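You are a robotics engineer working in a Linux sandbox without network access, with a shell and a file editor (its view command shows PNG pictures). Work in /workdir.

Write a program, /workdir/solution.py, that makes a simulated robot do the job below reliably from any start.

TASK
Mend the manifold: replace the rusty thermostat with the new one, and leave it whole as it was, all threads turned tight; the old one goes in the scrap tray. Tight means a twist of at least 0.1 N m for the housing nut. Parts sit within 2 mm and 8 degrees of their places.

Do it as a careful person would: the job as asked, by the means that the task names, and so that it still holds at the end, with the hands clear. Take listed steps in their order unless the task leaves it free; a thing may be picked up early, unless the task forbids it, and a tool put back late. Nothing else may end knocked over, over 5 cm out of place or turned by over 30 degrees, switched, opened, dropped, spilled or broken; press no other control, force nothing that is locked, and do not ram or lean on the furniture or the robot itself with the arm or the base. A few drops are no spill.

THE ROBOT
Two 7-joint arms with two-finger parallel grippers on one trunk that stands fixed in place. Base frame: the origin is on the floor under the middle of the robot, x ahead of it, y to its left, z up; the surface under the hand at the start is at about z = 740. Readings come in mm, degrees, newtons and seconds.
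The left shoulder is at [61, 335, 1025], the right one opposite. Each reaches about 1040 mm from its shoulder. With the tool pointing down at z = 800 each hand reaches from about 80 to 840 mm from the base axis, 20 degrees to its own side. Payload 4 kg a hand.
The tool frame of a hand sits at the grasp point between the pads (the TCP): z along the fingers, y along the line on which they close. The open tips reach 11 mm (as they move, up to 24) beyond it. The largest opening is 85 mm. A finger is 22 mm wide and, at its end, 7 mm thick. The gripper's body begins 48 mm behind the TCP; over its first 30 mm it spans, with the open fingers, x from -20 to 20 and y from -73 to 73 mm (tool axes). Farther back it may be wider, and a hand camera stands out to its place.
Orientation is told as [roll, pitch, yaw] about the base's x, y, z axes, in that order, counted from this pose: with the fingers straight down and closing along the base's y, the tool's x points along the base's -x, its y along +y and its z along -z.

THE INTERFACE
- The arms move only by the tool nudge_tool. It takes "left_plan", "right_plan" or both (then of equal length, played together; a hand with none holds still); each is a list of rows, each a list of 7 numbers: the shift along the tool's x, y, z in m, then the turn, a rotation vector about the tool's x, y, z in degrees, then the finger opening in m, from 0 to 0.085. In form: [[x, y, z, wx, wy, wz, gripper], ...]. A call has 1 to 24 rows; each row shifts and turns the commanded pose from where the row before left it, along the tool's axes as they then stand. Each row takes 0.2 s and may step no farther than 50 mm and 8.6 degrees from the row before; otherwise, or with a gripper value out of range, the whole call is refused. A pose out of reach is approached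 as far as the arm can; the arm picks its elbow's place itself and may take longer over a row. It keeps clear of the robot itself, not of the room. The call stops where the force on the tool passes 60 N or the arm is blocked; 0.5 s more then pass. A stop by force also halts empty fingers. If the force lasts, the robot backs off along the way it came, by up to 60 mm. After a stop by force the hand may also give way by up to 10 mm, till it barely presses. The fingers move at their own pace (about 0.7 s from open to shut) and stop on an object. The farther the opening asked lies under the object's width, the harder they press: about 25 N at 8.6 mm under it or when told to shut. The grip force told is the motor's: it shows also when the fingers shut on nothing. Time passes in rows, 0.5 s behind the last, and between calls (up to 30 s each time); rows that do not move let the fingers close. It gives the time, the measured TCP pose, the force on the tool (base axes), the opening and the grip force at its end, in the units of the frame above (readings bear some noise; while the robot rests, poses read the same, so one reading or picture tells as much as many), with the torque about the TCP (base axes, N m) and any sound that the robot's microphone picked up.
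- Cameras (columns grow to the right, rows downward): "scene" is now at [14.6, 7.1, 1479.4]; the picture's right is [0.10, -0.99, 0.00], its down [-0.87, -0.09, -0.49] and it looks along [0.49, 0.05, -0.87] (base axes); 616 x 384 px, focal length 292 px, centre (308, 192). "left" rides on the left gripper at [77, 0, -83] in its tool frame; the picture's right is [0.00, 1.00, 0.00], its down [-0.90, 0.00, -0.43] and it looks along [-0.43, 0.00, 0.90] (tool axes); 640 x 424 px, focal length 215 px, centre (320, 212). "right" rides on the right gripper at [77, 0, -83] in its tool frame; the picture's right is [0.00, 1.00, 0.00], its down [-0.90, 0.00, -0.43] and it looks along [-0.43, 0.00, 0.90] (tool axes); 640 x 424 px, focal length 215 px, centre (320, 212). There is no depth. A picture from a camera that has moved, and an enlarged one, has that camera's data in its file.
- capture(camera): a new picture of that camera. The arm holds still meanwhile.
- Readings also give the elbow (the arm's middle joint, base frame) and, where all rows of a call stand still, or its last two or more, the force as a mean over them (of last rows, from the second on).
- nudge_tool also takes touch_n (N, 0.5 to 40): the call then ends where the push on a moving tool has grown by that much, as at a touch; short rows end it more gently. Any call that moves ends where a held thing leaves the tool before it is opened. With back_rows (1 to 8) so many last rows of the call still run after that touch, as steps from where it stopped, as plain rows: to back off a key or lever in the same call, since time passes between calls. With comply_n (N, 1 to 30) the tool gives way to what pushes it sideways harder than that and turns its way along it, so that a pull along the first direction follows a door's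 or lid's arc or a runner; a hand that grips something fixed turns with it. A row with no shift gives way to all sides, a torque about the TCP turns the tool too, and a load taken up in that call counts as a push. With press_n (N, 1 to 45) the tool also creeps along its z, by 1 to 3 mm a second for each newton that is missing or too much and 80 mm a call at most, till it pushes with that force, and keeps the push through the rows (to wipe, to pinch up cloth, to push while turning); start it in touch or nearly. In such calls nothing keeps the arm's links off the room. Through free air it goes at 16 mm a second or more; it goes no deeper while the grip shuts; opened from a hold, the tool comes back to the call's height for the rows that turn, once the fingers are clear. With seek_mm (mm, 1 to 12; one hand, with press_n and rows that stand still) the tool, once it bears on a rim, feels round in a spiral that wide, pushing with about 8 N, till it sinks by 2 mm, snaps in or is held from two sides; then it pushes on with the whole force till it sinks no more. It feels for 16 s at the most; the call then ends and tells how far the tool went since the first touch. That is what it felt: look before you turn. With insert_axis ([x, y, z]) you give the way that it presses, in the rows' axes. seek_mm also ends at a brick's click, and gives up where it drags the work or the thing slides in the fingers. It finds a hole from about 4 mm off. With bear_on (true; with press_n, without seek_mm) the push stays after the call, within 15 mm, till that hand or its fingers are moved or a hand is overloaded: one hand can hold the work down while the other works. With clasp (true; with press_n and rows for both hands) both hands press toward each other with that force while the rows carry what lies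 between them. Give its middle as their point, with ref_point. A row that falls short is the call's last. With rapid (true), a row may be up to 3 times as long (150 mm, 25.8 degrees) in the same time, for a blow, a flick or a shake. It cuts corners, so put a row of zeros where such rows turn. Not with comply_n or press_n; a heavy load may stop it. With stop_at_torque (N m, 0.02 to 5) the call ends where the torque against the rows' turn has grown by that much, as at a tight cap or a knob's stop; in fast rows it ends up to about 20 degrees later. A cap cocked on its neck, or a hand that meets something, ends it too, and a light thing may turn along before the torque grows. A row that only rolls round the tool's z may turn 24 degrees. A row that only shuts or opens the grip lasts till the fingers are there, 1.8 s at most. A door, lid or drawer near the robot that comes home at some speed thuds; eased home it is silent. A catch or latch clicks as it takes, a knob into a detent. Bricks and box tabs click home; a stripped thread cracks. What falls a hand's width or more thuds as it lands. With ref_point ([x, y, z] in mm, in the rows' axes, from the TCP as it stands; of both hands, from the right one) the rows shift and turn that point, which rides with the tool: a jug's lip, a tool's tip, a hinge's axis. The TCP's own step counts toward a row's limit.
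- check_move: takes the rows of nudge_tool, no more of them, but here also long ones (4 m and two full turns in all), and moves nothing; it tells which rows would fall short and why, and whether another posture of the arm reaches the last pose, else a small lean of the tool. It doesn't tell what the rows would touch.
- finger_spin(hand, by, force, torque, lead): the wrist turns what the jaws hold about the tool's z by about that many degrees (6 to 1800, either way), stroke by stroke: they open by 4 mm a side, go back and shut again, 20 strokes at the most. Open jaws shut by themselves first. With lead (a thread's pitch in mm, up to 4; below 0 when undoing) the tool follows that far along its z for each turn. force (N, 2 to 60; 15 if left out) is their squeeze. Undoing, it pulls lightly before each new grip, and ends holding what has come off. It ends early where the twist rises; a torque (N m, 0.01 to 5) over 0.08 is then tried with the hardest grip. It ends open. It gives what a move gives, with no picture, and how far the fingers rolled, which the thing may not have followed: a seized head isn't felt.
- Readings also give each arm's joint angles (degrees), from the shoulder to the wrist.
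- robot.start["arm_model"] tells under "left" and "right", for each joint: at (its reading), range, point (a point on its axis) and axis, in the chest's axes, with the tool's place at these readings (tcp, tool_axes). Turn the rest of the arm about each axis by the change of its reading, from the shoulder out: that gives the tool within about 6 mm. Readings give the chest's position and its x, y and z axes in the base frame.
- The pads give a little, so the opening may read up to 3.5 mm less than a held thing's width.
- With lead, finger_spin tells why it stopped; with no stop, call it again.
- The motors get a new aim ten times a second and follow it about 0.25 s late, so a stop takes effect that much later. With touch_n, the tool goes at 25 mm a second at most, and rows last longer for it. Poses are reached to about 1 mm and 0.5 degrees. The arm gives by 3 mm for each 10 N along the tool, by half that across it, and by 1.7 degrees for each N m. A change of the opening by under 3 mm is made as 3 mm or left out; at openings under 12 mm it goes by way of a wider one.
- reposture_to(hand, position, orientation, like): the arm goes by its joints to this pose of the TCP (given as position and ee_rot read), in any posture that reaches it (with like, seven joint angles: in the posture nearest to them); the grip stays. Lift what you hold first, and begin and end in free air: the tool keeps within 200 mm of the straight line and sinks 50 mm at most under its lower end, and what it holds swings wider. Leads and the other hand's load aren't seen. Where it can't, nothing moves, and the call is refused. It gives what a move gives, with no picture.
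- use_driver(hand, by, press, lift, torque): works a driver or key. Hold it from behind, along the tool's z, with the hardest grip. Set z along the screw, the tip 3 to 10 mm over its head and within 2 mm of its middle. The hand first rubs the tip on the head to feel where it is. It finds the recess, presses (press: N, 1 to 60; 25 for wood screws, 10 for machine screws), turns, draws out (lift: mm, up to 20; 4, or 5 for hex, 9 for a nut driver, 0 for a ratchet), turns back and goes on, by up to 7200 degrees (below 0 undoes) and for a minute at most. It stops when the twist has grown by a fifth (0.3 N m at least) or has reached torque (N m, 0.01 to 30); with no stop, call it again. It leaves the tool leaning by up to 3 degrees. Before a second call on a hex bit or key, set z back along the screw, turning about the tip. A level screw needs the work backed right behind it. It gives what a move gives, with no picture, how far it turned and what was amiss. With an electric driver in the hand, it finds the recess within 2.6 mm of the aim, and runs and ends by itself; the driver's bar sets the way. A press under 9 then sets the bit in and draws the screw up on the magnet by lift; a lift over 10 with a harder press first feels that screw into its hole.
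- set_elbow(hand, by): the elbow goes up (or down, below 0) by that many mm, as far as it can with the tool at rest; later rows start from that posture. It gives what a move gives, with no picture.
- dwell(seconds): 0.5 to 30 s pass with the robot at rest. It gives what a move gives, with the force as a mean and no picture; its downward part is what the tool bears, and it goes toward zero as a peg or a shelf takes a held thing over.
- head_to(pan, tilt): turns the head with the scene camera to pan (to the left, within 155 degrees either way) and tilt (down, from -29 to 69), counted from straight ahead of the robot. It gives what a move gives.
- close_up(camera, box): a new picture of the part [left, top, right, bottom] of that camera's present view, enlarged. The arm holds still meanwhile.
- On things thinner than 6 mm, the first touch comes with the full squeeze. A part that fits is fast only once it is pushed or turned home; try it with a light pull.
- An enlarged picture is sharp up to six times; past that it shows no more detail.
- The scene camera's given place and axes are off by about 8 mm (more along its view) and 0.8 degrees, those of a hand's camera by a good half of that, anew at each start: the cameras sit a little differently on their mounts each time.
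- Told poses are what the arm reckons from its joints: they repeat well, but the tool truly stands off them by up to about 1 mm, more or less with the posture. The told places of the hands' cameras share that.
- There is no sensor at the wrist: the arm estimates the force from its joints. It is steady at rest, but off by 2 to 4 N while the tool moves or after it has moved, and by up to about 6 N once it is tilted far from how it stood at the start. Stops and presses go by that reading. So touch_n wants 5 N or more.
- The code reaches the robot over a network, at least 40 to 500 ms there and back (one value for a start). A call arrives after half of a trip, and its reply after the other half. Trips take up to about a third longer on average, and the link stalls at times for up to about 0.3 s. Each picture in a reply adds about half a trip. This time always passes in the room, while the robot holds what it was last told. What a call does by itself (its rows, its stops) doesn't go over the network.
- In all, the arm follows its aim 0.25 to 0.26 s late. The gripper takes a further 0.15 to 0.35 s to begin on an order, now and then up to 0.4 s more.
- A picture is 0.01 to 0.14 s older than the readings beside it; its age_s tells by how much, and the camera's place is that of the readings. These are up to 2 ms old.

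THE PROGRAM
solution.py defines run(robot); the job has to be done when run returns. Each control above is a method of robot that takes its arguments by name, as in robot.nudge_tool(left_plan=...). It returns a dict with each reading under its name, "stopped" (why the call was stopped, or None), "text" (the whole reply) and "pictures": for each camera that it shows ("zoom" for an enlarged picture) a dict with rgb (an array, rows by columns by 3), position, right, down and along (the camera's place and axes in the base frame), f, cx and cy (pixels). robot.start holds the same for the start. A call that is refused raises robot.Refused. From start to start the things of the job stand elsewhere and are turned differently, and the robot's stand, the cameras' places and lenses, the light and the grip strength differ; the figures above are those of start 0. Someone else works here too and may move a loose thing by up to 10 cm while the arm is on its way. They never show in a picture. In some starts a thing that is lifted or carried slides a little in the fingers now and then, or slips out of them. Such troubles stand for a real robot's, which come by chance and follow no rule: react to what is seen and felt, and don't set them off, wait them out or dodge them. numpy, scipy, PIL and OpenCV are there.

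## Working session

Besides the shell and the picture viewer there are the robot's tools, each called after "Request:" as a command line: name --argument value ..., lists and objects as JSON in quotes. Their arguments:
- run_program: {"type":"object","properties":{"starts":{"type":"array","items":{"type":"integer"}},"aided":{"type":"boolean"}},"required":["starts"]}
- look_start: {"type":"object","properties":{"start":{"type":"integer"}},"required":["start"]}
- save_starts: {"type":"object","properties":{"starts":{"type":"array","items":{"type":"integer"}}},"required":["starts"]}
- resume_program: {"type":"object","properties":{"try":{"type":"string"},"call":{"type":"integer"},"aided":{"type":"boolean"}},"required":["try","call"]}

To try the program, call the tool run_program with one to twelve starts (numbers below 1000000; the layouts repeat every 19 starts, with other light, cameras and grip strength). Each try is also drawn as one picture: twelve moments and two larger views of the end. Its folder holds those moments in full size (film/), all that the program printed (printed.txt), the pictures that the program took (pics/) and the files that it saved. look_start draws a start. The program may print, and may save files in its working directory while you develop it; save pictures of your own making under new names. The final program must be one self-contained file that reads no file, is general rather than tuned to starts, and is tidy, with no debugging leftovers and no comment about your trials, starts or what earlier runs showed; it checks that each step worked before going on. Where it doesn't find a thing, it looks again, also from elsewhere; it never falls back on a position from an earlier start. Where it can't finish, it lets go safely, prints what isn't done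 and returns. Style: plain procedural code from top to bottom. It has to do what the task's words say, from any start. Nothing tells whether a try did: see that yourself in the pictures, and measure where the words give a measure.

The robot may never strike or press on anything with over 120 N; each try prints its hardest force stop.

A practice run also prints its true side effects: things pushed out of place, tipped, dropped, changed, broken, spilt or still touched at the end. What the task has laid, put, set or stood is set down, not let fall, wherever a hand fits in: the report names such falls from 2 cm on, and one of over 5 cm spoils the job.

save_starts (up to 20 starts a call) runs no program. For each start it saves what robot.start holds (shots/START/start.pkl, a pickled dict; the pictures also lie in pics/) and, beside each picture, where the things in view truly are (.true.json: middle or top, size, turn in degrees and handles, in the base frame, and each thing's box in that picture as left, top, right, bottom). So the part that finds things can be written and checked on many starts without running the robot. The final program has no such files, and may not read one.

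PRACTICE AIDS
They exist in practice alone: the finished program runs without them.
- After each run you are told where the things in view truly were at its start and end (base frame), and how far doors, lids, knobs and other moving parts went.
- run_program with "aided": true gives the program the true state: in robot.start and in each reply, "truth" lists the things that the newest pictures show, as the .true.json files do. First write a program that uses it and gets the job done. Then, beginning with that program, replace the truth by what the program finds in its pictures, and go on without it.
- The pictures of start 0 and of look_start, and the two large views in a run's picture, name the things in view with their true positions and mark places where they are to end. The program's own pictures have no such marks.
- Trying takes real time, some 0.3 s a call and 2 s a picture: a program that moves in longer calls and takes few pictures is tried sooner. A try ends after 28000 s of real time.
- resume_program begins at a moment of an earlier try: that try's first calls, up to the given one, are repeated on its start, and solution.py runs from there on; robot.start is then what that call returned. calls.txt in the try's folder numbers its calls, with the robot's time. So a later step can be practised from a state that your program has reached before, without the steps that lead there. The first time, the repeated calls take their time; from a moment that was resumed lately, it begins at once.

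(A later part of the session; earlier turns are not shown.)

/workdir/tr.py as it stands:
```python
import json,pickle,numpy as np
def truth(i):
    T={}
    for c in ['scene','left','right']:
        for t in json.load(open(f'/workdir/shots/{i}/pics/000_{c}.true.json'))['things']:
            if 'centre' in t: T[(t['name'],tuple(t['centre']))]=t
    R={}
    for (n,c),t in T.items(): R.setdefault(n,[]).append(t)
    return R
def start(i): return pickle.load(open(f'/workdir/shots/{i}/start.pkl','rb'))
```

View /workdir/tmp/b.png

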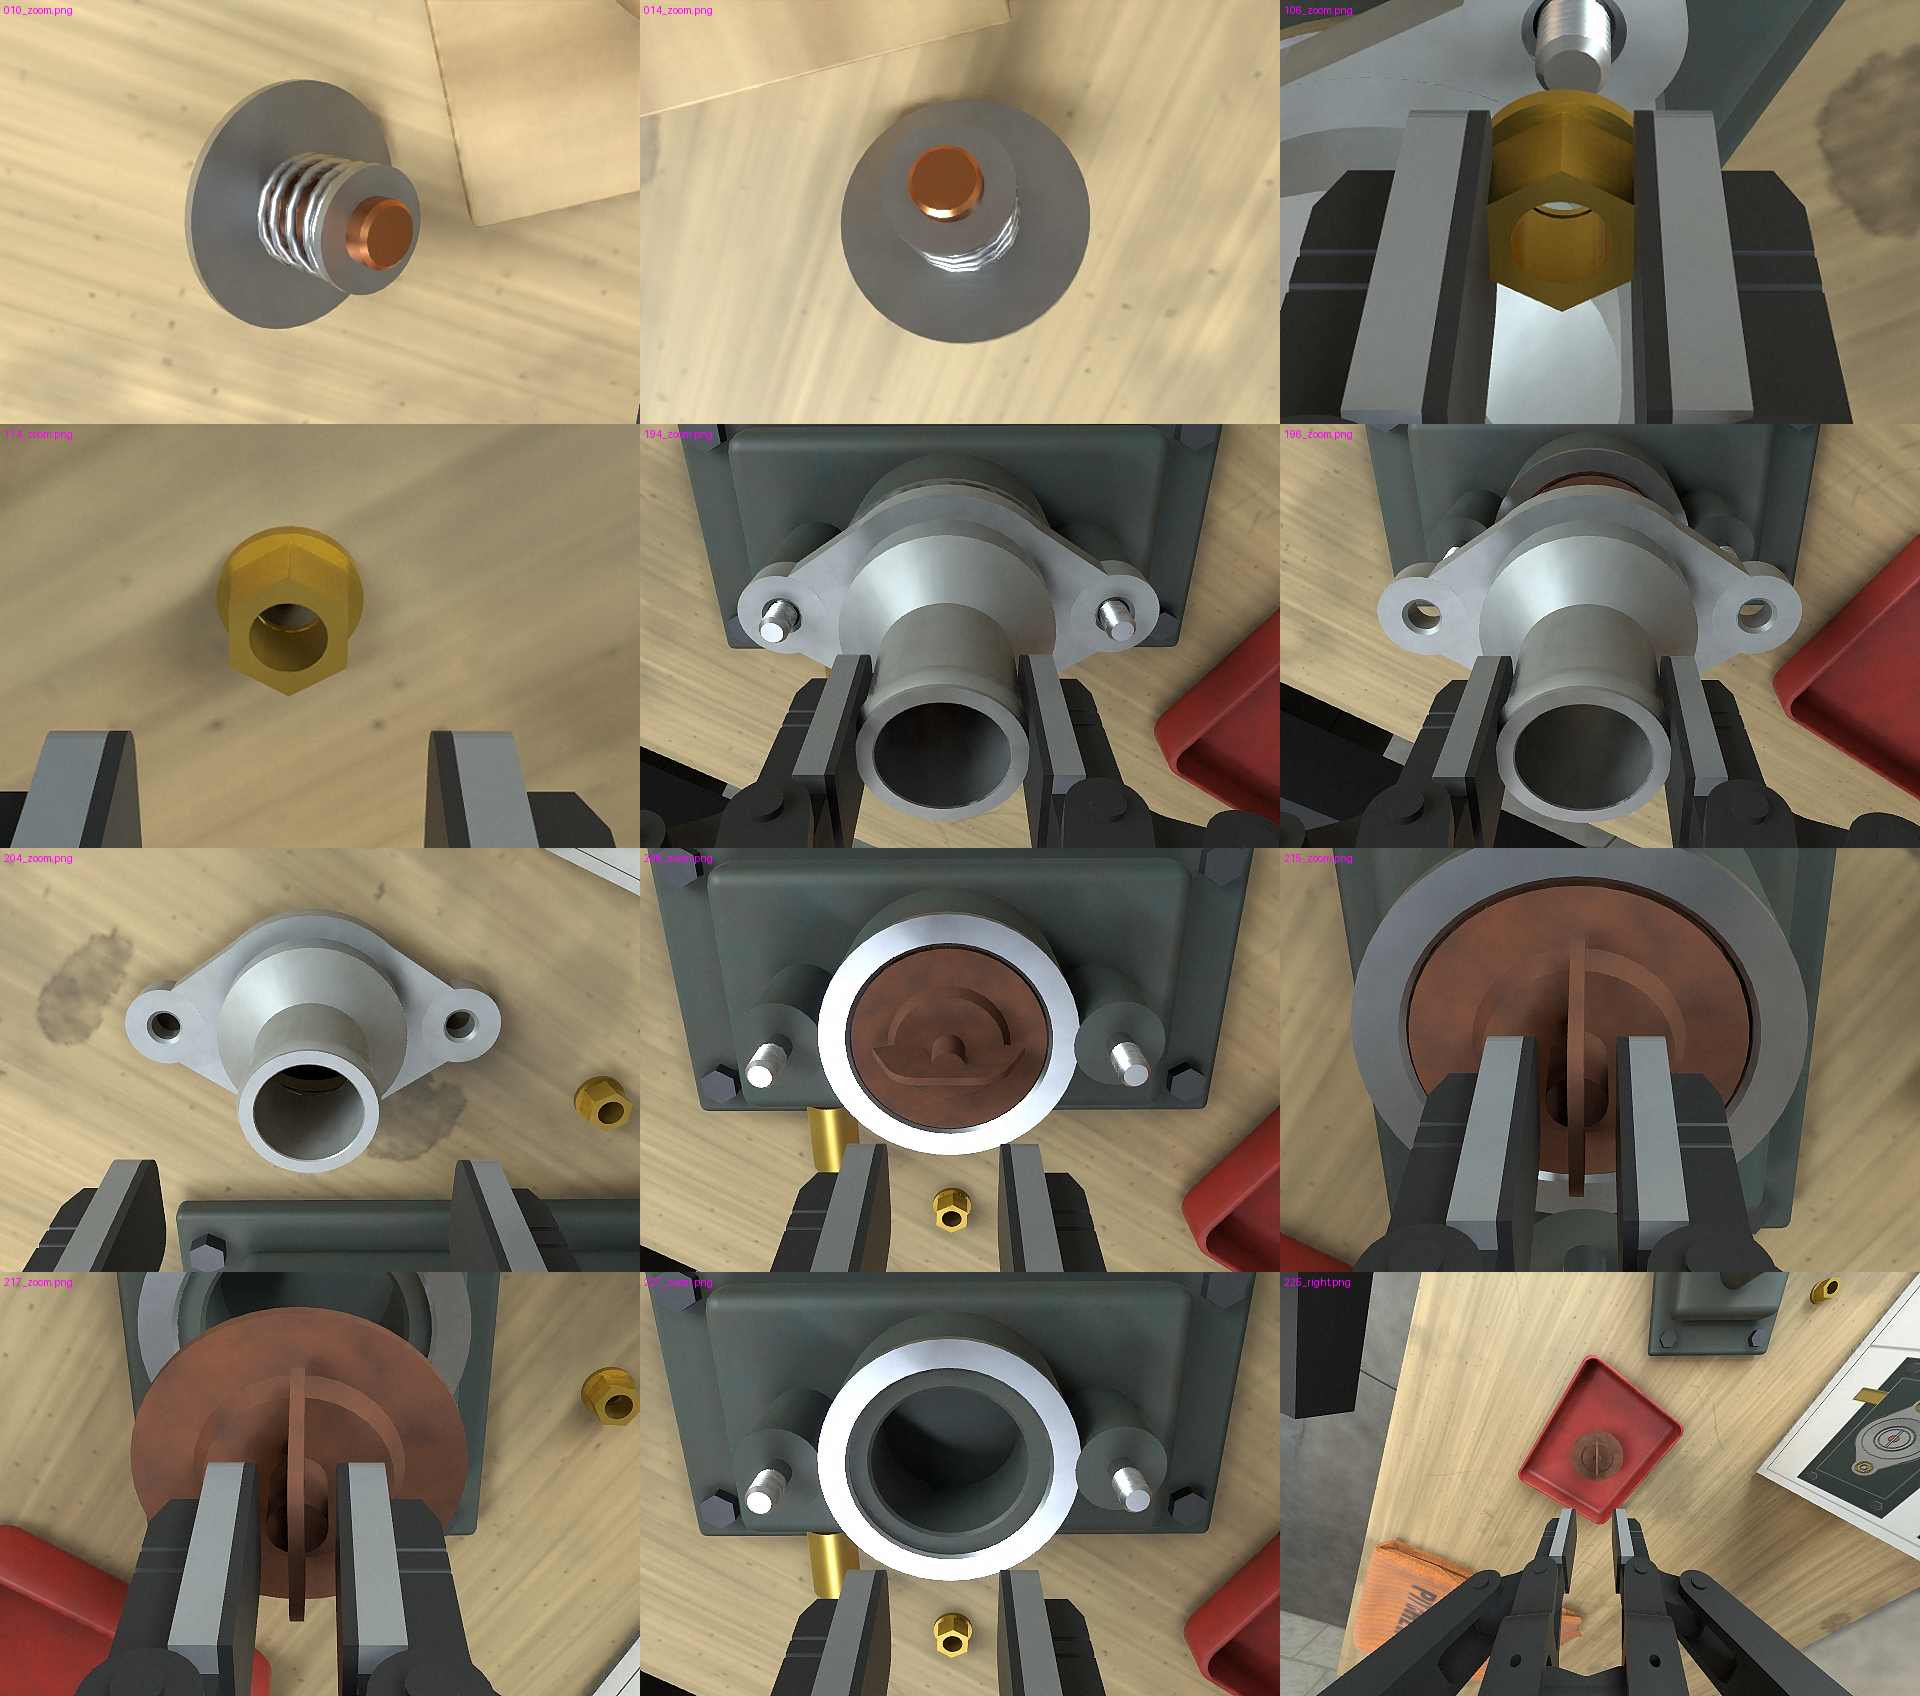

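```bash
cd /workdir; cat runs/011_start0/pics/021_right.json; echo; cat runs/011_start0/pics/029_zoom.json; echo; cat > cal.py <<'E'
import numpy as np, cv2, json, glob, sys, time
from scipy.spatial.transform import Rotation as Rot
from scipy.optimize import least_squares
np.set_printoptions(precision=2,suppress=True,linewidth=200)
def load(f):
    c=json.load(open(f[:-4]+'.json')); c={k:(np.array(v) if isinstance(v,list) else v) for k,v in c.items()}
    c['rgb']=cv2.imread(f)[:,:,::-1].copy(); return c
def axes(c):
    A=np.stack([c['right'],c['down'],c['along']],1); u,_,vt=np.linalg.svd(A); return u@vt
def fix(c,m):
    A=axes(c); return dict(c,p=c['position']+A@m[:3],A=A@Rot.from_rotvec(m[3:6],degrees=True).as_matrix())
def proj(c,P):
    d=(np.asarray(P,float)-c['p'])@c['A']; return d[...,:2]/d[...,2:]*c['f']+[c['cx'],c['cy']]
def rays(c,uv):
    d=np.concatenate([(np.asarray(uv,float)-[c['cx'],c['cy']])/c['f'],np.ones(np.shape(uv)[:-1]+(1,))],-1)@c['A'].T
    return d/np.linalg.norm(d,axis=-1,keepdims=True)
def onz(c,uv,z):
    d=rays(c,uv); return c['p']+d*((z-c['p'][2])/d[...,2:])
def topview(c,x0,y0,n,res,z=740):
    g=np.arange(n)*res
    P=np.stack([*np.meshgrid(x0+g,y0+g,indexing='ij'),np.full((n,n),z)],-1)
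    uv=(proj(c,P)-OFF).astype(np.float32)
    ok=((P-c['p'])@c['A'][:,2]>20)&(uv[...,0]>2)&(uv[...,0]<637)&(uv[...,1]>2)&(uv[...,1]<235)
    return cv2.remap(c['rgb'],uv[...,0],uv[...,1],cv2.INTER_CUBIC),ok
OFF=0.5
def calibrate(pics,centre,verbose=True):
    m=np.zeros(6); n=400; res=1.0; x0,y0=centre[0]-200,centre[1]-200
    for rad in (22,4):
        V=[]
        for c in pics:
            im,ok=topview(fix(c,m),x0,y0,n,res)
            g=np.log(cv2.cvtColor(im,cv2.COLOR_RGB2GRAY).astype(np.float32)+8)
            g=cv2.GaussianBlur(g,(0,0),1.0)-cv2.GaussianBlur(g,(0,0),5)
            V.append((g,cv2.erode(ok.astype(np.uint8),np.ones((33,33)))>0))
        M=[]
        for i in range(len(V)):
            e=cv2.cornerMinEigenVal(np.clip(V[i][0],-.04,.04),21)
            for j in range(i+1,len(V)):
                ok=V[i][1]&V[j][1]; ok[:45]=ok[-45:]=False; ok[:,:45]=ok[:,-45:]=False
                for a in range(0,n,20):
                    for b in range(0,n,20):
                        s=(e*ok)[a:a+20,b:b+20] if ok[a:a+20,b:b+20].any() else None
                        if s is None: continue
                        u,v=np.unravel_index(s.argmax(),s.shape); u+=a; v+=b; w=14
                        R=cv2.matchTemplate(V[j][0][u-w-rad:u+w+rad+1,v-w-rad:v+w+rad+1],V[i][0][u-w:u+w+1,v-w:v+w+1],cv2.TM_CCOEFF_NORMED)
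                        p,q=np.unravel_index(R.argmax(),R.shape)
                        if R[p,q]<0.7 or not(0<p<2*rad and 0<q<2*rad): continue
                        gr=np.array([R[p+1,q]-R[p-1,q],R[p,q+1]-R[p,q-1]])/2
                        hxy=(R[p+1,q+1]+R[p-1,q-1]-R[p+1,q-1]-R[p-1,q+1])/4
                        Hh=-np.array([[R[p+1,q]+R[p-1,q]-2*R[p,q],hxy],[hxy,R[p,q+1]+R[p,q-1]-2*R[p,q]]])
                        if np.linalg.eigvalsh(Hh)[0]<0.015: continue
                        d=np.linalg.solve(Hh,gr)
                        Pa=[x0+u*res,y0+v*res,740]; Pb=[x0+(u+p-rad+d[0])*res,y0+(v+q-rad+d[1])*res,740]
                        M.append((i,j,*proj(fix(pics[i],m),Pa),*proj(fix(pics[j],m),Pb)))
        M=np.array(M)
        def resid(m):
            out=np.zeros((len(M),2))
            for k,c in enumerate(pics):
                c=fix(c,m); a=M[:,0]==k; b=M[:,1]==k
                out[a]+=onz(c,M[a,2:4],740)[:,:2]; out[b]-=onz(c,M[b,4:6],740)[:,:2]
            return np.r_[out.ravel(),m[:3]/20,m[3:]/2]
        for sc in (3,1,.3):
            m=least_squares(resid,m,loss='cauchy',f_scale=sc).x
        r=np.linalg.norm(resid(m)[:-6].reshape(-1,2),axis=1)
        if verbose: print(len(M),(r<0.7).sum(),np.median(r).round(2),m)
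    return m
if __name__=='__main__':
    from tr import truth
    for s in (0,9,3,5):
        T=truth(s)
        for h,nm in (('left','thermostat'),('right','thermostat housing')):
            fs=sorted(glob.glob(f'runs/011_start{s}/pics/*_{h}.png'))[1:7]
            t=time.time(); pics=[load(f) for f in fs]
            m=calibrate(pics,T[nm][0]['centre']); print(s,h,time.time()-t)
            np.save(f'tmp/m_{s}_{h}.npy',m)
            for sub in ([0,2,4],[1,3,5]): print('    sub',calibrate([pics[k] for k in sub],T[nm][0]['centre'],False))
E
python3 cal.py
```

```text
{"position": [364.9, -89.7, 1104.0], "right": [0.0002, 1.0, -0.0004], "down": [0.902, -0.0, 0.4316], "along": [0.4316, -0.0004, -0.902], "f": 214.6, "cx": 320.0, "cy": 212.0, "age_s": 0.032}
{"position": [518.3, -90.3, 1014.3], "right": [0.0021, -1.0, 0.0001], "down": [-0.9037, -0.0019, 0.4281], "along": [-0.428, -0.0011, -0.9037], "f": 606.6, "cx": 322.8, "cy": 220.5, "age_s": 0.039}
1209 562 0.78 [ 1.34  0.67  0.71 -0.09 -0.22  0.49]
924 592 0.55 [-8.45  1.21  0.63 -0.08  2.98 -6.3 ]
0 left 2.31125545501709
    sub [ 2.11 -0.52 -0.23 -0.33 -0.27  0.16]
    sub [ 0.76  1.15 -1.07 -0.07 -0.01 -0.17]
1675 1148 0.43 [ 2.05 -0.46  8.71 -0.82  0.46 -1.  ]
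1477 1198 0.33 [-0.36 -0.57  8.53 -0.84  1.3  -2.75]
0 right 1.9932260513305664
    sub [ 4.66  0.21  9.25 -0.73 -0.3   0.37]
    sub [ 2.62 -0.31  7.84 -0.81  0.2  -0.32]
1007 604 0.53 [-0.18 -1.83  0.5  -0.07 -0.04 -0.66]
794 595 0.36 [ 0.82 -1.82  0.47 -0.07 -0.35 -0.01]
9 left 1.4414312839508057
    sub [-0.97 -1.97 -0.1  -0.12  0.29 -1.53]
    sub [ 0.21 -1.31  0.58  0.08 -0.25  0.14]
1506 1000 0.47 [ 2.81 -0.81  4.05  0.45 -0.47  0.14]
1309 1007 0.4 [ 5.1  -0.66  4.    0.46 -1.23  1.76]
9 right 1.8650932312011719
    sub [ 9.47 -0.8   2.58  0.33 -2.52  4.29]
    sub [ 1.91  0.06  4.93  0.65 -0.25 -0.17]
1085 716 0.52 [-3.57 -1.51  4.43 -0.12  0.59 -0.96]
955 709 0.46 [-5.19 -1.37  4.4  -0.12  1.12 -2.07]
3 left 1.517270803451538
    sub [-2.44 -0.97  5.27  0.01  0.12  0.18]
    sub [-1.41 -0.92  3.89  0.04  0.02 -0.03]
1510 1066 0.45 [ 2.52 -3.64  9.13  0.38  0.34 -0.64]
1360 1058 0.4 [ 1.35 -3.64  9.19  0.38  0.69 -1.36]
3 right 1.9188072681427002
    sub [-18.03  -2.82   8.75   0.17   6.83 -14.15]
    sub [ 4.06 -3.74  8.71  0.31 -0.06  0.08]
1023 649 0.38 [-18.75   1.51  -2.36  -0.34   5.33 -11.55]
941 712 0.28 [-14.13   0.63  -2.73  -0.33   3.83  -8.41]
5 left 1.6151702404022217
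    sub [-20.86   1.68  -2.63  -0.4    5.94 -12.77]
    sub [-1.03 -0.62 -3.77 -0.38 -0.31  0.05]
1650 1134 0.37 [ 4.57 -0.5   2.39  0.18 -0.53  2.68]
1486 1201 0.29 [ 7.22 -0.27  2.5   0.18 -1.39  4.5 ]
5 right 2.461839199066162
    sub [ 0.64 -0.65  2.3   0.19  0.65  0.33]
    sub [ 0.89 -0.8   1.84  0.14  0.72 -0.04]
```

```bash
cd /workdir; python3 - <<'E'
import cal
from cal import *
from tr import truth
src=open('cal.py').read().replace("    return m\nif __name__","    return m,M\nif __name__").replace("if __name__=='__main__':","if 0:")
exec(src)
# pixel convention: compare zoom with full
a=load('runs/011_start0/pics/028_right.png'); z=load('runs/011_start0/pics/029_zoom.png')
for off in (0,0.5):
    k=z['f']/a['f']; uu,vv=np.meshgrid(np.arange(640),np.arange(424))
    w=cv2.remap(a['rgb'],((uu+off-z['cx'])/k+320-off).astype('f4'),((vv+off-z['cy'])/k+212-off).astype('f4'),cv2.INTER_CUBIC)
    g=lambda i:cv2.GaussianBlur(cv2.cvtColor(i,cv2.COLOR_RGB2GRAY).astype('f4'),(0,0),2)
    _,W=cv2.findTransformECC(g(w),g(z['rgb']),np.eye(2,3,dtype='f4'),cv2.MOTION_AFFINE); print(off,k,(W@[320,212,1]-[320,212]),W[0,0],W[1,1])
for s in (0,9,3,5):
    T=truth(s)
    for h,nm in (('left','thermostat'),('right','thermostat housing')):
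        fs=sorted(glob.glob(f'runs/011_start{s}/pics/*_{h}.png'))[0:7]
        pics=[load(f) for f in fs]
        m,M=calibrate(pics,T[nm][0]['centre'],False); print(s,h,m)
        np.save(f'tmp/m_{s}_{h}.npy',m)
        def resid(x):
            out=np.zeros((len(M),2))
            for k,c in enumerate(pics):
                c=fix(c,x[:6]); c['f']=c['f']*(1+x[6]/100); c['p']=c['p']+x[7+3*k:10+3*k]; a=M[:,0]==k; b=M[:,1]==k
                out[a]+=onz(c,M[a,2:4],740)[:,:2]; out[b]-=onz(c,M[b,4:6],740)[:,:2]
            return np.r_[out.ravel(),x[7:]*.5]
        x0=np.r_[m,np.zeros(22)]
        r=np.linalg.norm(resid(x0)[:-21].reshape(-1,2),axis=1); print('  ',np.median(r))
        x=least_squares(resid,x0,loss='cauchy',f_scale=.3).x
        r=np.linalg.norm(resid(x)[:-21].reshape(-1,2),axis=1); print('  ',np.median(r),x[:7],x[7:].round(1))
E
```

```text
0 2.8266542404473443 [1.31 0.43] 0.9994638 1.0006831
0.5 2.8266542404473443 [ 0.39 -0.48] 0.9994487 1.0007232
0 left [ 1.77  0.69  0.75 -0.09 -0.33  0.59]
   0.5091485654004264
   0.0006856216693345181 [ -0.04 -47.37 278.43  -2.27   5.43 -10.67   9.55] [ -62.3  183.5 -172.3    0.2    0.1  -69.9   -0.1    0.1    0.1   -0.3   -0.    -0.1    0.7   -0.1   80.1    0.1    0.    80.3   -0.7   -0.2   80.1]
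0 right [ 3.48 -0.4   8.7  -0.82 -0.04  0.06]
   0.3349391905878105
   0.0004001815111422184 [ -0.05 -48.43 280.11  -1.81  -1.2    3.14   4.17] [  39.7  131.8 -217.3    0.3    0.   -90.3    1.5   -0.3  -90.    -0.1   -0.3  -89.7    0.4    0.8   -0.1   -0.4    0.1    0.    -0.6    0.1    0.1]
9 left [ 0.74 -1.73  0.4  -0.05 -0.3  -0.19]
   0.4195864746897723
   0.0005686379419514607 [  0.13 -47.97 278.83   1.41  -6.88  13.73  -4.8 ] [  63.3  223.  -132.4   -0.3   -0.   -69.7    0.7    0.1    0.     0.1   -0.2   -0.    -0.2    0.1   80.4   -1.7   -0.2   80.     0.2    0.1   80.3]
9 right [ 2.93 -0.82  4.09  0.45 -0.42 -0.17]
   0.3924570208325463
   0.0002806613285117588 [  0.09 -48.48 280.15   0.45  -6.07  12.06   0.22] [  64.8  202.3 -178.7    1.1   -0.1  -90.2    1.5    0.9  -89.7   -0.1   -0.3  -89.8   -0.1   -0.1    0.    -0.7    1.     0.     0.1   -0.2   -0.1]
3 left [-1.53 -1.61  3.72 -0.15 -0.05  0.31]
   0.46228232656535523
   0.0004904162074787758 [  0.23 -12.82 206.46   1.31  14.18 -30.88  -5.94] [ -61.9  164.6 -183.7   -0.4   -0.2 -150.3    0.2    0.1  -80.3   -0.2   -0.1  -80.1    0.2   -0.1    0.2    0.     0.1   -0.1    0.1    0.3   -0. ]
3 right [ 3.56 -3.53  7.79  0.34  0.04 -0.09]
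   0.3806978579036615
   0.0003399594094789326 [  0.1  -48.92 280.19   0.02  15.14 -31.58   1.47] [ -64.2  222.6 -141.5    0.6    0.4  -89.5   -0.3   -0.2  -90.     0.5   -0.3  -89.8   -0.3    0.     0.1   -0.     0.6    0.1   -0.1   -0.3   -0.3]
5 left [-1.46 -0.56 -3.55 -0.33 -0.21  0.04]
   0.37521300234073174
   0.0005893893286088019 [ -0.04 -47.7  277.9   -1.28  14.5  -29.71   4.22] [ -42.4  180.  -224.6    1.3    0.5  -70.     0.3   -0.2    0.2   -0.1    0.1   -0.2    0.1   -0.2   79.5   -0.2    0.2   79.8   -0.4   -0.4   79.3]
5 right [ 1.33 -0.57  1.98  0.19  0.55  0.34]
   0.3057304042430964
   0.0003471974733788521 [  0.07 -48.77 280.76  -0.02 -29.72  64.19  -0.84] [  17.4  185.3 -211.7    0.5    0.4  -89.2   -0.2    0.2  -90.    -0.1   -0.1  -90.1    0.8   -0.     0.2   -0.2   -0.5   -0.2   -0.2   -0.1   -0. ]
```

```bash
cd /workdir; python3 - <<'E'
from cal import *
from tr import truth
src=open('cal.py').read().replace("    return m\nif __name__","    return m,M\nif __name__").replace("if __name__=='__main__':","if 0:")
exec(src)
for s in (0,9,3,5):
  fs=sorted(glob.glob(f'runs/011_start{s}/pics/*.png'))
  for fa,fz in zip(fs,fs[1:]):
    if 'zoom' in fz and 'zoom' not in fa and int(fz.split('/')[-1][:3])-int(fa.split('/')[-1][:3])==1:
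        a=load(fa); z=load(fz); off=.5
        k=z['f']/a['f']; uu,vv=np.meshgrid(np.arange(640),np.arange(424))
        w=cv2.remap(a['rgb'],((uu+off-z['cx'])/k+320-off).astype('f4'),((vv+off-z['cy'])/k+212-off).astype('f4'),cv2.INTER_CUBIC)
        g=lambda i:cv2.GaussianBlur(cv2.cvtColor(i,cv2.COLOR_RGB2GRAY).astype('f4'),(0,0),2)
        _,W=cv2.findTransformECC(g(w),g(z['rgb']),np.eye(2,3,dtype='f4'),cv2.MOTION_AFFINE); print(s,round(k,2),(W@[320,212,1]-[320,212])/k,z['position']-a['position'],end=' | ')
  print()
for s in (0,9,3,5):
    T=truth(s)
    for h,nm in (('left','thermostat'),('right','thermostat housing')):
        fs=sorted(glob.glob(f'runs/011_start{s}/pics/*_{h}.png'))[0:7]
        pics=[load(f) for f in fs]
        m,M=calibrate(pics,T[nm][0]['centre'],False); print(s,h,m)
        def resid(x,free):
            out=np.zeros((len(M),2)); P=np.zeros((len(M),3)); C=[]
            for k,c in enumerate(pics):
                c=fix(c,x[:6]); c['f']=c['f']*(1+x[6]/100*free[0]); c['p']=c['p']+x[7+3*k:10+3*k]*free[1]; C.append(c); a=M[:,0]==k
                P[a]=onz(c,M[a,2:4],740)
            for k,c in enumerate(C):
                b=M[:,1]==k; out[b]=proj(c,P[b])-M[b,4:6]
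            return np.r_[out.ravel(),x[7:]*.5,x[6]*.01]
        x0=np.r_[m,np.zeros(22)]
        for free in ((0,0),(1,0),(0,1)):
            x=least_squares(resid,x0,loss='cauchy',f_scale=.3,args=(free,)).x
            r=np.linalg.norm(resid(x,free)[:-22].reshape(-1,2),axis=1); print('  ',np.median(r).round(2),x[:7],x[7:].round(1) if free[1] else '')
E
```

```text
0 4.12 [0.09 0.18] [-0.1  0.3 -0.1] | 0 4.12 [0.1  0.01] [ 0.1  0.1 -0.1] | 0 4.12 [ 0.05 -0.14] [ 0.  -0.1  0.1] | 0 2.83 [ 0.14 -0.17] [-0.1  0.1  0.2] | 0 2.81 [ 0.13 -0.1 ] [ 0.  -0.1 -0.2] | 0 2.79 [-0.   -0.25] [0.1 0.1 0.2] | 
9 4.04 [-0.01  0.1 ] [0.  0.  0.2] | 9 4.04 [-0.   -0.22] [0.1 0.  0.1] | 9 2.79 [ 0.07 -0.11] [ 0.  -0.1  0.2] | 9 2.81 [0.16 0.  ] [-0.1  0.1  0.2] | 9 2.79 [0.01 0.03] [0. 0. 0.] | 
3 3.89 [-0.21  0.26] [ 0.1 -0.1 -0.1] | 3 3.89 [-0.4   0.06] [ 0.   0.  -0.1] | 3 3.89 [-0.11  0.04] [ 0.  -0.1 -0.1] | 3 2.81 [-0.08 -0.08] [ 0.  -0.1  0.2] | 3 2.81 [-0.08  0.56] [-0.3  0.4 -0.1] | 
5 3.89 [-0.13 -0.03] [ 0.   0.1 -0.1] | 5 3.89 [-0.13  0.13] [ 0.   0.  -0.1] | 5 2.79 [-0.04 -0.11] [ 0.  -0.1  0.2] | 5 2.81 [-0.11 -0.11] [ 0.1 -0.1  0.1] | 5 2.81 [-0.01 -0.07] [0.  0.  0.1] | 
0 left [ 1.77  0.69  0.75 -0.09 -0.33  0.59]
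   0.53 [ 1.66  0.49  0.47 -0.14 -0.29  0.55  0.  ] 
   0.51 [ 1.49  0.69  0.01 -0.1  -0.25  0.54  0.27] 
   0.21 [ 2.    0.67  0.46 -0.1  -0.38  0.6  -0.  ] [-0.   0.   0.2  0.1  0.6 -0.2  0.1 -0.1 -0.1  0.   0.2 -0.1 -0.1  0.1  0.2 -0.3 -0.3 -0.1  0.2 -0.3  0.2]
0 right [ 3.48 -0.4   8.7  -0.82 -0.04  0.06]
   0.27 [ 3.44 -0.41  8.66 -0.82 -0.03  0.06  0.  ] 
   0.27 [ 3.46 -0.41  8.68 -0.82 -0.03  0.06 -0.02] 
   0.15 [ 3.43 -0.55  8.69 -0.84 -0.03  0.03 -0.  ] [-0.   0.   0.  -0.   0.  -0.2  0.1  0.2 -0.1 -0.2  0.   0.2  0.1  0.1 -0.1  0.1 -0.3 -0.  -0.1 -0.1  0.1]
9 left [ 0.74 -1.73  0.4  -0.05 -0.3  -0.19]
   0.43 [ 0.71 -1.79  0.57 -0.05 -0.3  -0.18  0.  ] 
   0.43 [ 0.7  -1.78  0.55 -0.05 -0.3  -0.18  0.03] 
   0.33 [ 0.54 -1.7   0.11 -0.05 -0.27 -0.15  0.  ] [-0.  -0.2 -0.5  0.1  0.1  0.2 -0.  -0.2  0.   0.   0.1 -0.  -0.   0.2  0.1 -0.2 -0.1  0.2  0.1  0.1 -0.2]
9 right [ 2.93 -0.82  4.09  0.45 -0.42 -0.17]
   0.31 [ 2.94 -0.79  4.02  0.45 -0.43 -0.17  0.  ] 
   0.31 [ 2.75 -0.65  3.58  0.48 -0.4  -0.17  0.22] 
   0.12 [ 2.95 -0.83  3.34  0.42 -0.43 -0.2   0.  ] [-0.  -0.1 -0.3  0.  -0.1  0.1  0.3  0.3  0.2 -0.2 -0.2  0.  -0.1  0.1  0.   0.1  0.2  0.   0.  -0.2 -0.1]
3 left [-1.53 -1.61  3.72 -0.15 -0.05  0.31]
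   0.48 [-1.31 -1.45  3.64 -0.13 -0.09  0.3   0.  ] 
   0.48 [-1.25 -1.5   3.85 -0.14 -0.1   0.3  -0.11] 
   0.3 [-1.33 -2.13  3.5  -0.28 -0.05  0.18  0.  ] [ 0.   0.1 -0.  -0.3 -0.2  0.1  0.1 -0.2 -0.  -0.  -0.2  0.1 -0.1 -0.1  0.3  0.4  0.4 -0.3  0.   0.3 -0.2]
3 right [ 3.56 -3.53  7.79  0.34  0.04 -0.09]
   0.3 [ 3.54 -3.48  7.94  0.36  0.04 -0.09  0.  ] 
   0.29 [ 3.63 -3.63  8.63  0.33  0.03 -0.09 -0.24] 
   0.18 [ 3.47 -3.65  7.73  0.32  0.06 -0.07 -0.  ] [-0.   0.  -0.4  0.  -0.2  0.2  0.  -0.   0.2  0.2 -0.1  0.2 -0.1 -0.1 -0.1 -0.3  0.   0.   0.1  0.3 -0.1]
5 left [-1.46 -0.56 -3.55 -0.33 -0.21  0.04]
   0.39 [-1.47 -0.65 -3.7  -0.36 -0.2   0.01  0.  ] 
   0.39 [-1.46 -0.66 -3.69 -0.36 -0.2   0.01 -0.01] 
   0.25 [-0.84 -0.31 -3.62 -0.28 -0.32  0.07 -0.  ] [-0.   0.2  0.  -0.   0.3  0.2  0.1  0.1  0.1 -0.1 -0.  -0.1 -0.1 -0.1 -0.2  0.2 -0.3 -0.   0.  -0.2  0. ]
5 right [ 1.33 -0.57  1.98  0.19  0.55  0.34]
   0.24 [ 1.34 -0.58  2.    0.19  0.55  0.34  0.  ] 
   0.24 [ 1.33 -0.58  1.99  0.19  0.55  0.34  0.01] 
   0.17 [ 1.4  -0.52  1.94  0.19  0.54  0.34 -0.  ] [ 0.   0.  -0.1  0.1 -0.1  0.2  0.  -0.   0.1  0.1 -0.1 -0.1  0.   0.  -0.1 -0.1 -0.1 -0.2 -0.1  0.2  0.1]
```

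```bash
cd /workdir; cat > meas.py <<'E'
from cal import *
from scipy.ndimage import map_coordinates, maximum_filter
def prep(f,m):
    c=fix(load(f),m); g=cv2.GaussianBlur(np.sqrt(c['rgb'].astype('f4')+4),(0,0),1.0)
    c['gx']=cv2.Sobel(g,cv2.CV_32F,1,0)/8; c['gy']=cv2.Sobel(g,cv2.CV_32F,0,1)/8; return c
def escore(c,P,Tn):
    uv=proj(c,P); t=proj(c,P+Tn*.1)-uv; t/=np.linalg.norm(t,axis=-1,keepdims=True)+1e-9
    sh=uv.shape[:-1]; u=(uv[...,0]-.5).astype('f4').reshape(-1,sh[-1]); v=(uv[...,1]-.5).astype('f4').reshape(-1,sh[-1])
    gx=cv2.remap(c['gx'],u,v,cv2.INTER_LINEAR).reshape(*sh,3); gy=cv2.remap(c['gy'],u,v,cv2.INTER_LINEAR).reshape(*sh,3)
    n=np.linalg.norm(gx*t[...,1:]-gy*t[...,:1],axis=-1); a=np.linalg.norm(gx*t[...,:1]+gy*t[...,1:],axis=-1)
    e=np.maximum(n-2*a,0); return e/(e+.35)
th=np.linspace(0,2*np.pi,90,endpoint=False); U=np.c_[np.cos(th),np.sin(th),0*th]; TT=np.c_[-np.sin(th),np.cos(th),0*th]
def grid(C,xy,rs,zs):
    out=np.zeros((len(rs),len(zs)))
    for i,r in enumerate(rs):
        P=np.array([*xy,0])+r*U[None]+zs[:,None,None]*[0,0,1]
        out[i]=np.mean([escore(c,P,TT).mean(1) for c in C],0)
    return out
def centre(C,xy,circ):
    from scipy.optimize import minimize
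    f=lambda x:-sum(escore(c,(np.array([*x,z])+r*U)[None],TT).mean() for c in C for r,z in circ)
    best=min(((f(np.array(xy)+[a,b]),a,b) for a in np.arange(-1.5,1.6,.25) for b in np.arange(-1.5,1.6,.25)))
    return minimize(f,np.array(xy)+best[1:],method='Nelder-Mead',options=dict(initial_simplex=np.array(xy)+best[1:]+np.array([[0,0],[.2,0],[0,.2]]))).x
def peaks(C,xy,rs,zs,n=16,z0=0):
    g=grid(C,xy,rs,zs); mx=(g==maximum_filter(g,7)); L=sorted([(g[i,j],rs[i],zs[j]-z0) for i,j in zip(*np.nonzero(mx))],reverse=True)[:n]
    print('  '.join('r%.1f z%.1f (%.2f)'%(r,z,s) for s,r,z in L)); return g
E
python3 - <<'E'
from meas import *
from tr import truth
G=[]
for s in (0,9,3):
    T=truth(s); m=np.load(f'tmp/m_{s}_right.npy'); Z=sorted(glob.glob(f'runs/011_start{s}/pics/*_zoom.png'))
    C=[prep(f,m) for f in Z[3:6]]
    xy=T['thermostat housing'][0]['centre'][:2]
    xy2=centre(C,xy,[(16.5,878),(13,878)]); print(s,'housing',xy,xy2)
    G.append(peaks(C,xy2,np.arange(10,38,.1),np.arange(805,882,.2),z0=812))
    for n in T['housing nut']:
        xy=n['centre'][:2]; x2=centre(C,xy,[(4.2,833)]); print(' nut',xy,x2); peaks(C,x2,np.arange(2,14,.1),np.arange(808,837,.2),8,z0=822)
    C=[prep(f,m) for f in (Z[-5],Z[-4],Z[-1])]
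    xy3=centre(C,xy2,[(35,812),(27.6,812)]); print(' seat',xy3); peaks(C,xy3,np.arange(3,38,.1),np.arange(800,832,.2),14,z0=809)
E
```

```text
0 housing [442.0, -90.0] [441.83 -89.89]
r13.0 z65.8 (0.85)  r16.5 z66.0 (0.58)  r14.3 z69.6 (0.47)  r28.5 z22.0 (0.41)  r14.9 z62.4 (0.40)  r11.6 z61.8 (0.38)  r17.7 z63.8 (0.35)  r16.4 z33.6 (0.33)  r14.8 z28.4 (0.32)  r11.2 z69.2 (0.31)  r35.1 z10.2 (0.29)  r16.3 z60.2 (0.28)  r17.1 z59.2 (0.27)  r12.8 z22.8 (0.26)  r13.1 z58.2 (0.25)  r35.9 z6.8 (0.25)
 nut [416.0, -51.0] [416.11 -50.86]
r2.9 z9.2 (0.86)  r4.4 z10.8 (0.85)  r8.6 z0.4 (0.61)  r8.8 z2.8 (0.55)  r6.7 z10.8 (0.45)  r12.6 z0.0 (0.45)  r13.4 z-3.4 (0.35)  r9.9 z6.8 (0.33)
 nut [468.0, -129.0] [ 467.65 -129.35]
r4.5 z10.8 (0.79)  r2.8 z9.4 (0.79)  r8.7 z0.6 (0.48)  r8.9 z3.0 (0.43)  r6.7 z11.2 (0.39)  r12.5 z0.0 (0.39)  r10.1 z5.8 (0.32)  r11.0 z4.6 (0.30)
 seat [442.72 -89.26]
r27.8 z3.2 (0.73)  r35.6 z5.2 (0.64)  r33.4 z-7.4 (0.37)  r29.9 z14.6 (0.37)  r25.0 z10.2 (0.34)  r25.6 z-5.8 (0.34)  r26.2 z-3.8 (0.32)  r34.1 z-4.6 (0.31)  r24.8 z-9.0 (0.28)  r20.8 z17.4 (0.26)  r27.4 z18.4 (0.25)  r21.8 z1.0 (0.25)  r18.9 z20.6 (0.23)  r35.8 z-7.4 (0.22)
9 housing [482.0, 13.0] [481.53  13.31]
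r12.8 z65.4 (0.83)  r16.4 z65.6 (0.60)  r14.2 z69.2 (0.48)  r28.4 z21.8 (0.44)  r17.6 z63.4 (0.43)  r14.8 z61.8 (0.42)  r11.4 z61.2 (0.38)  r16.5 z34.2 (0.33)  r11.1 z68.4 (0.30)  r16.3 z59.8 (0.29)  r14.5 z27.8 (0.29)  r17.0 z58.8 (0.29)  r34.9 z10.0 (0.28)  r12.6 z22.6 (0.26)  r12.1 z55.6 (0.26)  r12.9 z57.4 (0.25)
 nut [479.0, 59.0] [478.37  59.88]
r2.9 z9.2 (0.83)  r4.4 z10.6 (0.81)  r8.6 z2.0 (0.64)  r12.5 z0.0 (0.42)  r6.7 z10.6 (0.40)  r7.7 z8.0 (0.34)  r10.4 z4.6 (0.27)  r12.6 z-9.6 (0.27)
 nut [484.0, -34.0] [484.64 -33.37]
r4.4 z10.4 (0.69)  r2.8 z9.0 (0.67)  r6.7 z10.8 (0.41)  r8.8 z1.2 (0.41)  r5.6 z8.0 (0.39)  r5.3 z13.4 (0.38)  r12.5 z-0.4 (0.36)  r10.0 z5.2 (0.30)
 seat [482.    13.73]
r27.6 z3.0 (0.77)  r35.4 z4.4 (0.62)  r24.5 z11.0 (0.39)  r29.5 z13.8 (0.38)  r30.1 z13.0 (0.38)  r33.0 z-7.2 (0.37)  r25.4 z-6.0 (0.36)  r26.1 z-3.8 (0.35)  r33.6 z-4.8 (0.33)  r21.1 z16.6 (0.33)  r19.2 z19.6 (0.31)  r24.5 z-9.0 (0.30)  r24.4 z-4.4 (0.27)  r21.8 z0.4 (0.26)
3 housing [375.0, -96.0] [374.41 -95.5 ]
r12.9 z66.0 (0.84)  r16.4 z66.4 (0.54)  r14.3 z69.8 (0.44)  r28.5 z22.4 (0.43)  r14.9 z62.6 (0.40)  r17.2 z65.0 (0.37)  r16.5 z34.8 (0.33)  r14.6 z28.8 (0.32)  r35.0 z10.8 (0.28)  r16.3 z60.6 (0.28)  r17.1 z59.8 (0.26)  r10.5 z69.8 (0.26)  r35.9 z7.0 (0.25)  r36.4 z1.0 (0.24)  r12.4 z23.0 (0.24)  r28.7 z12.2 (0.24)
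 nut [377.0, -49.0] [376.05 -48.7 ]
r2.9 z9.8 (0.84)  r4.4 z11.2 (0.83)  r8.8 z2.2 (0.60)  r8.6 z3.2 (0.59)  r4.1 z7.2 (0.44)  r12.5 z0.8 (0.43)  r6.7 z11.4 (0.39)  r7.9 z8.2 (0.34)
 nut [374.0, -143.0] [ 372.79 -142.38]
r4.4 z11.2 (0.62)  r2.9 z10.2 (0.61)  r6.7 z11.6 (0.43)  r5.3 z14.4 (0.41)  r9.0 z2.4 (0.41)  r5.6 z9.0 (0.36)  r12.5 z0.6 (0.35)  r8.4 z0.2 (0.32)
 seat [375.38 -95.36]
r27.7 z3.2 (0.72)  r35.5 z5.2 (0.61)  r30.0 z14.0 (0.37)  r33.3 z-7.0 (0.36)  r33.9 z-4.4 (0.35)  r25.3 z10.2 (0.35)  r26.0 z-3.6 (0.33)  r25.4 z-5.6 (0.33)  r24.7 z-8.0 (0.28)  r20.8 z16.6 (0.27)  r21.6 z1.0 (0.25)  r18.7 z19.6 (0.24)  r35.9 z-7.6 (0.24)  r36.9 z-9.0 (0.22)
```

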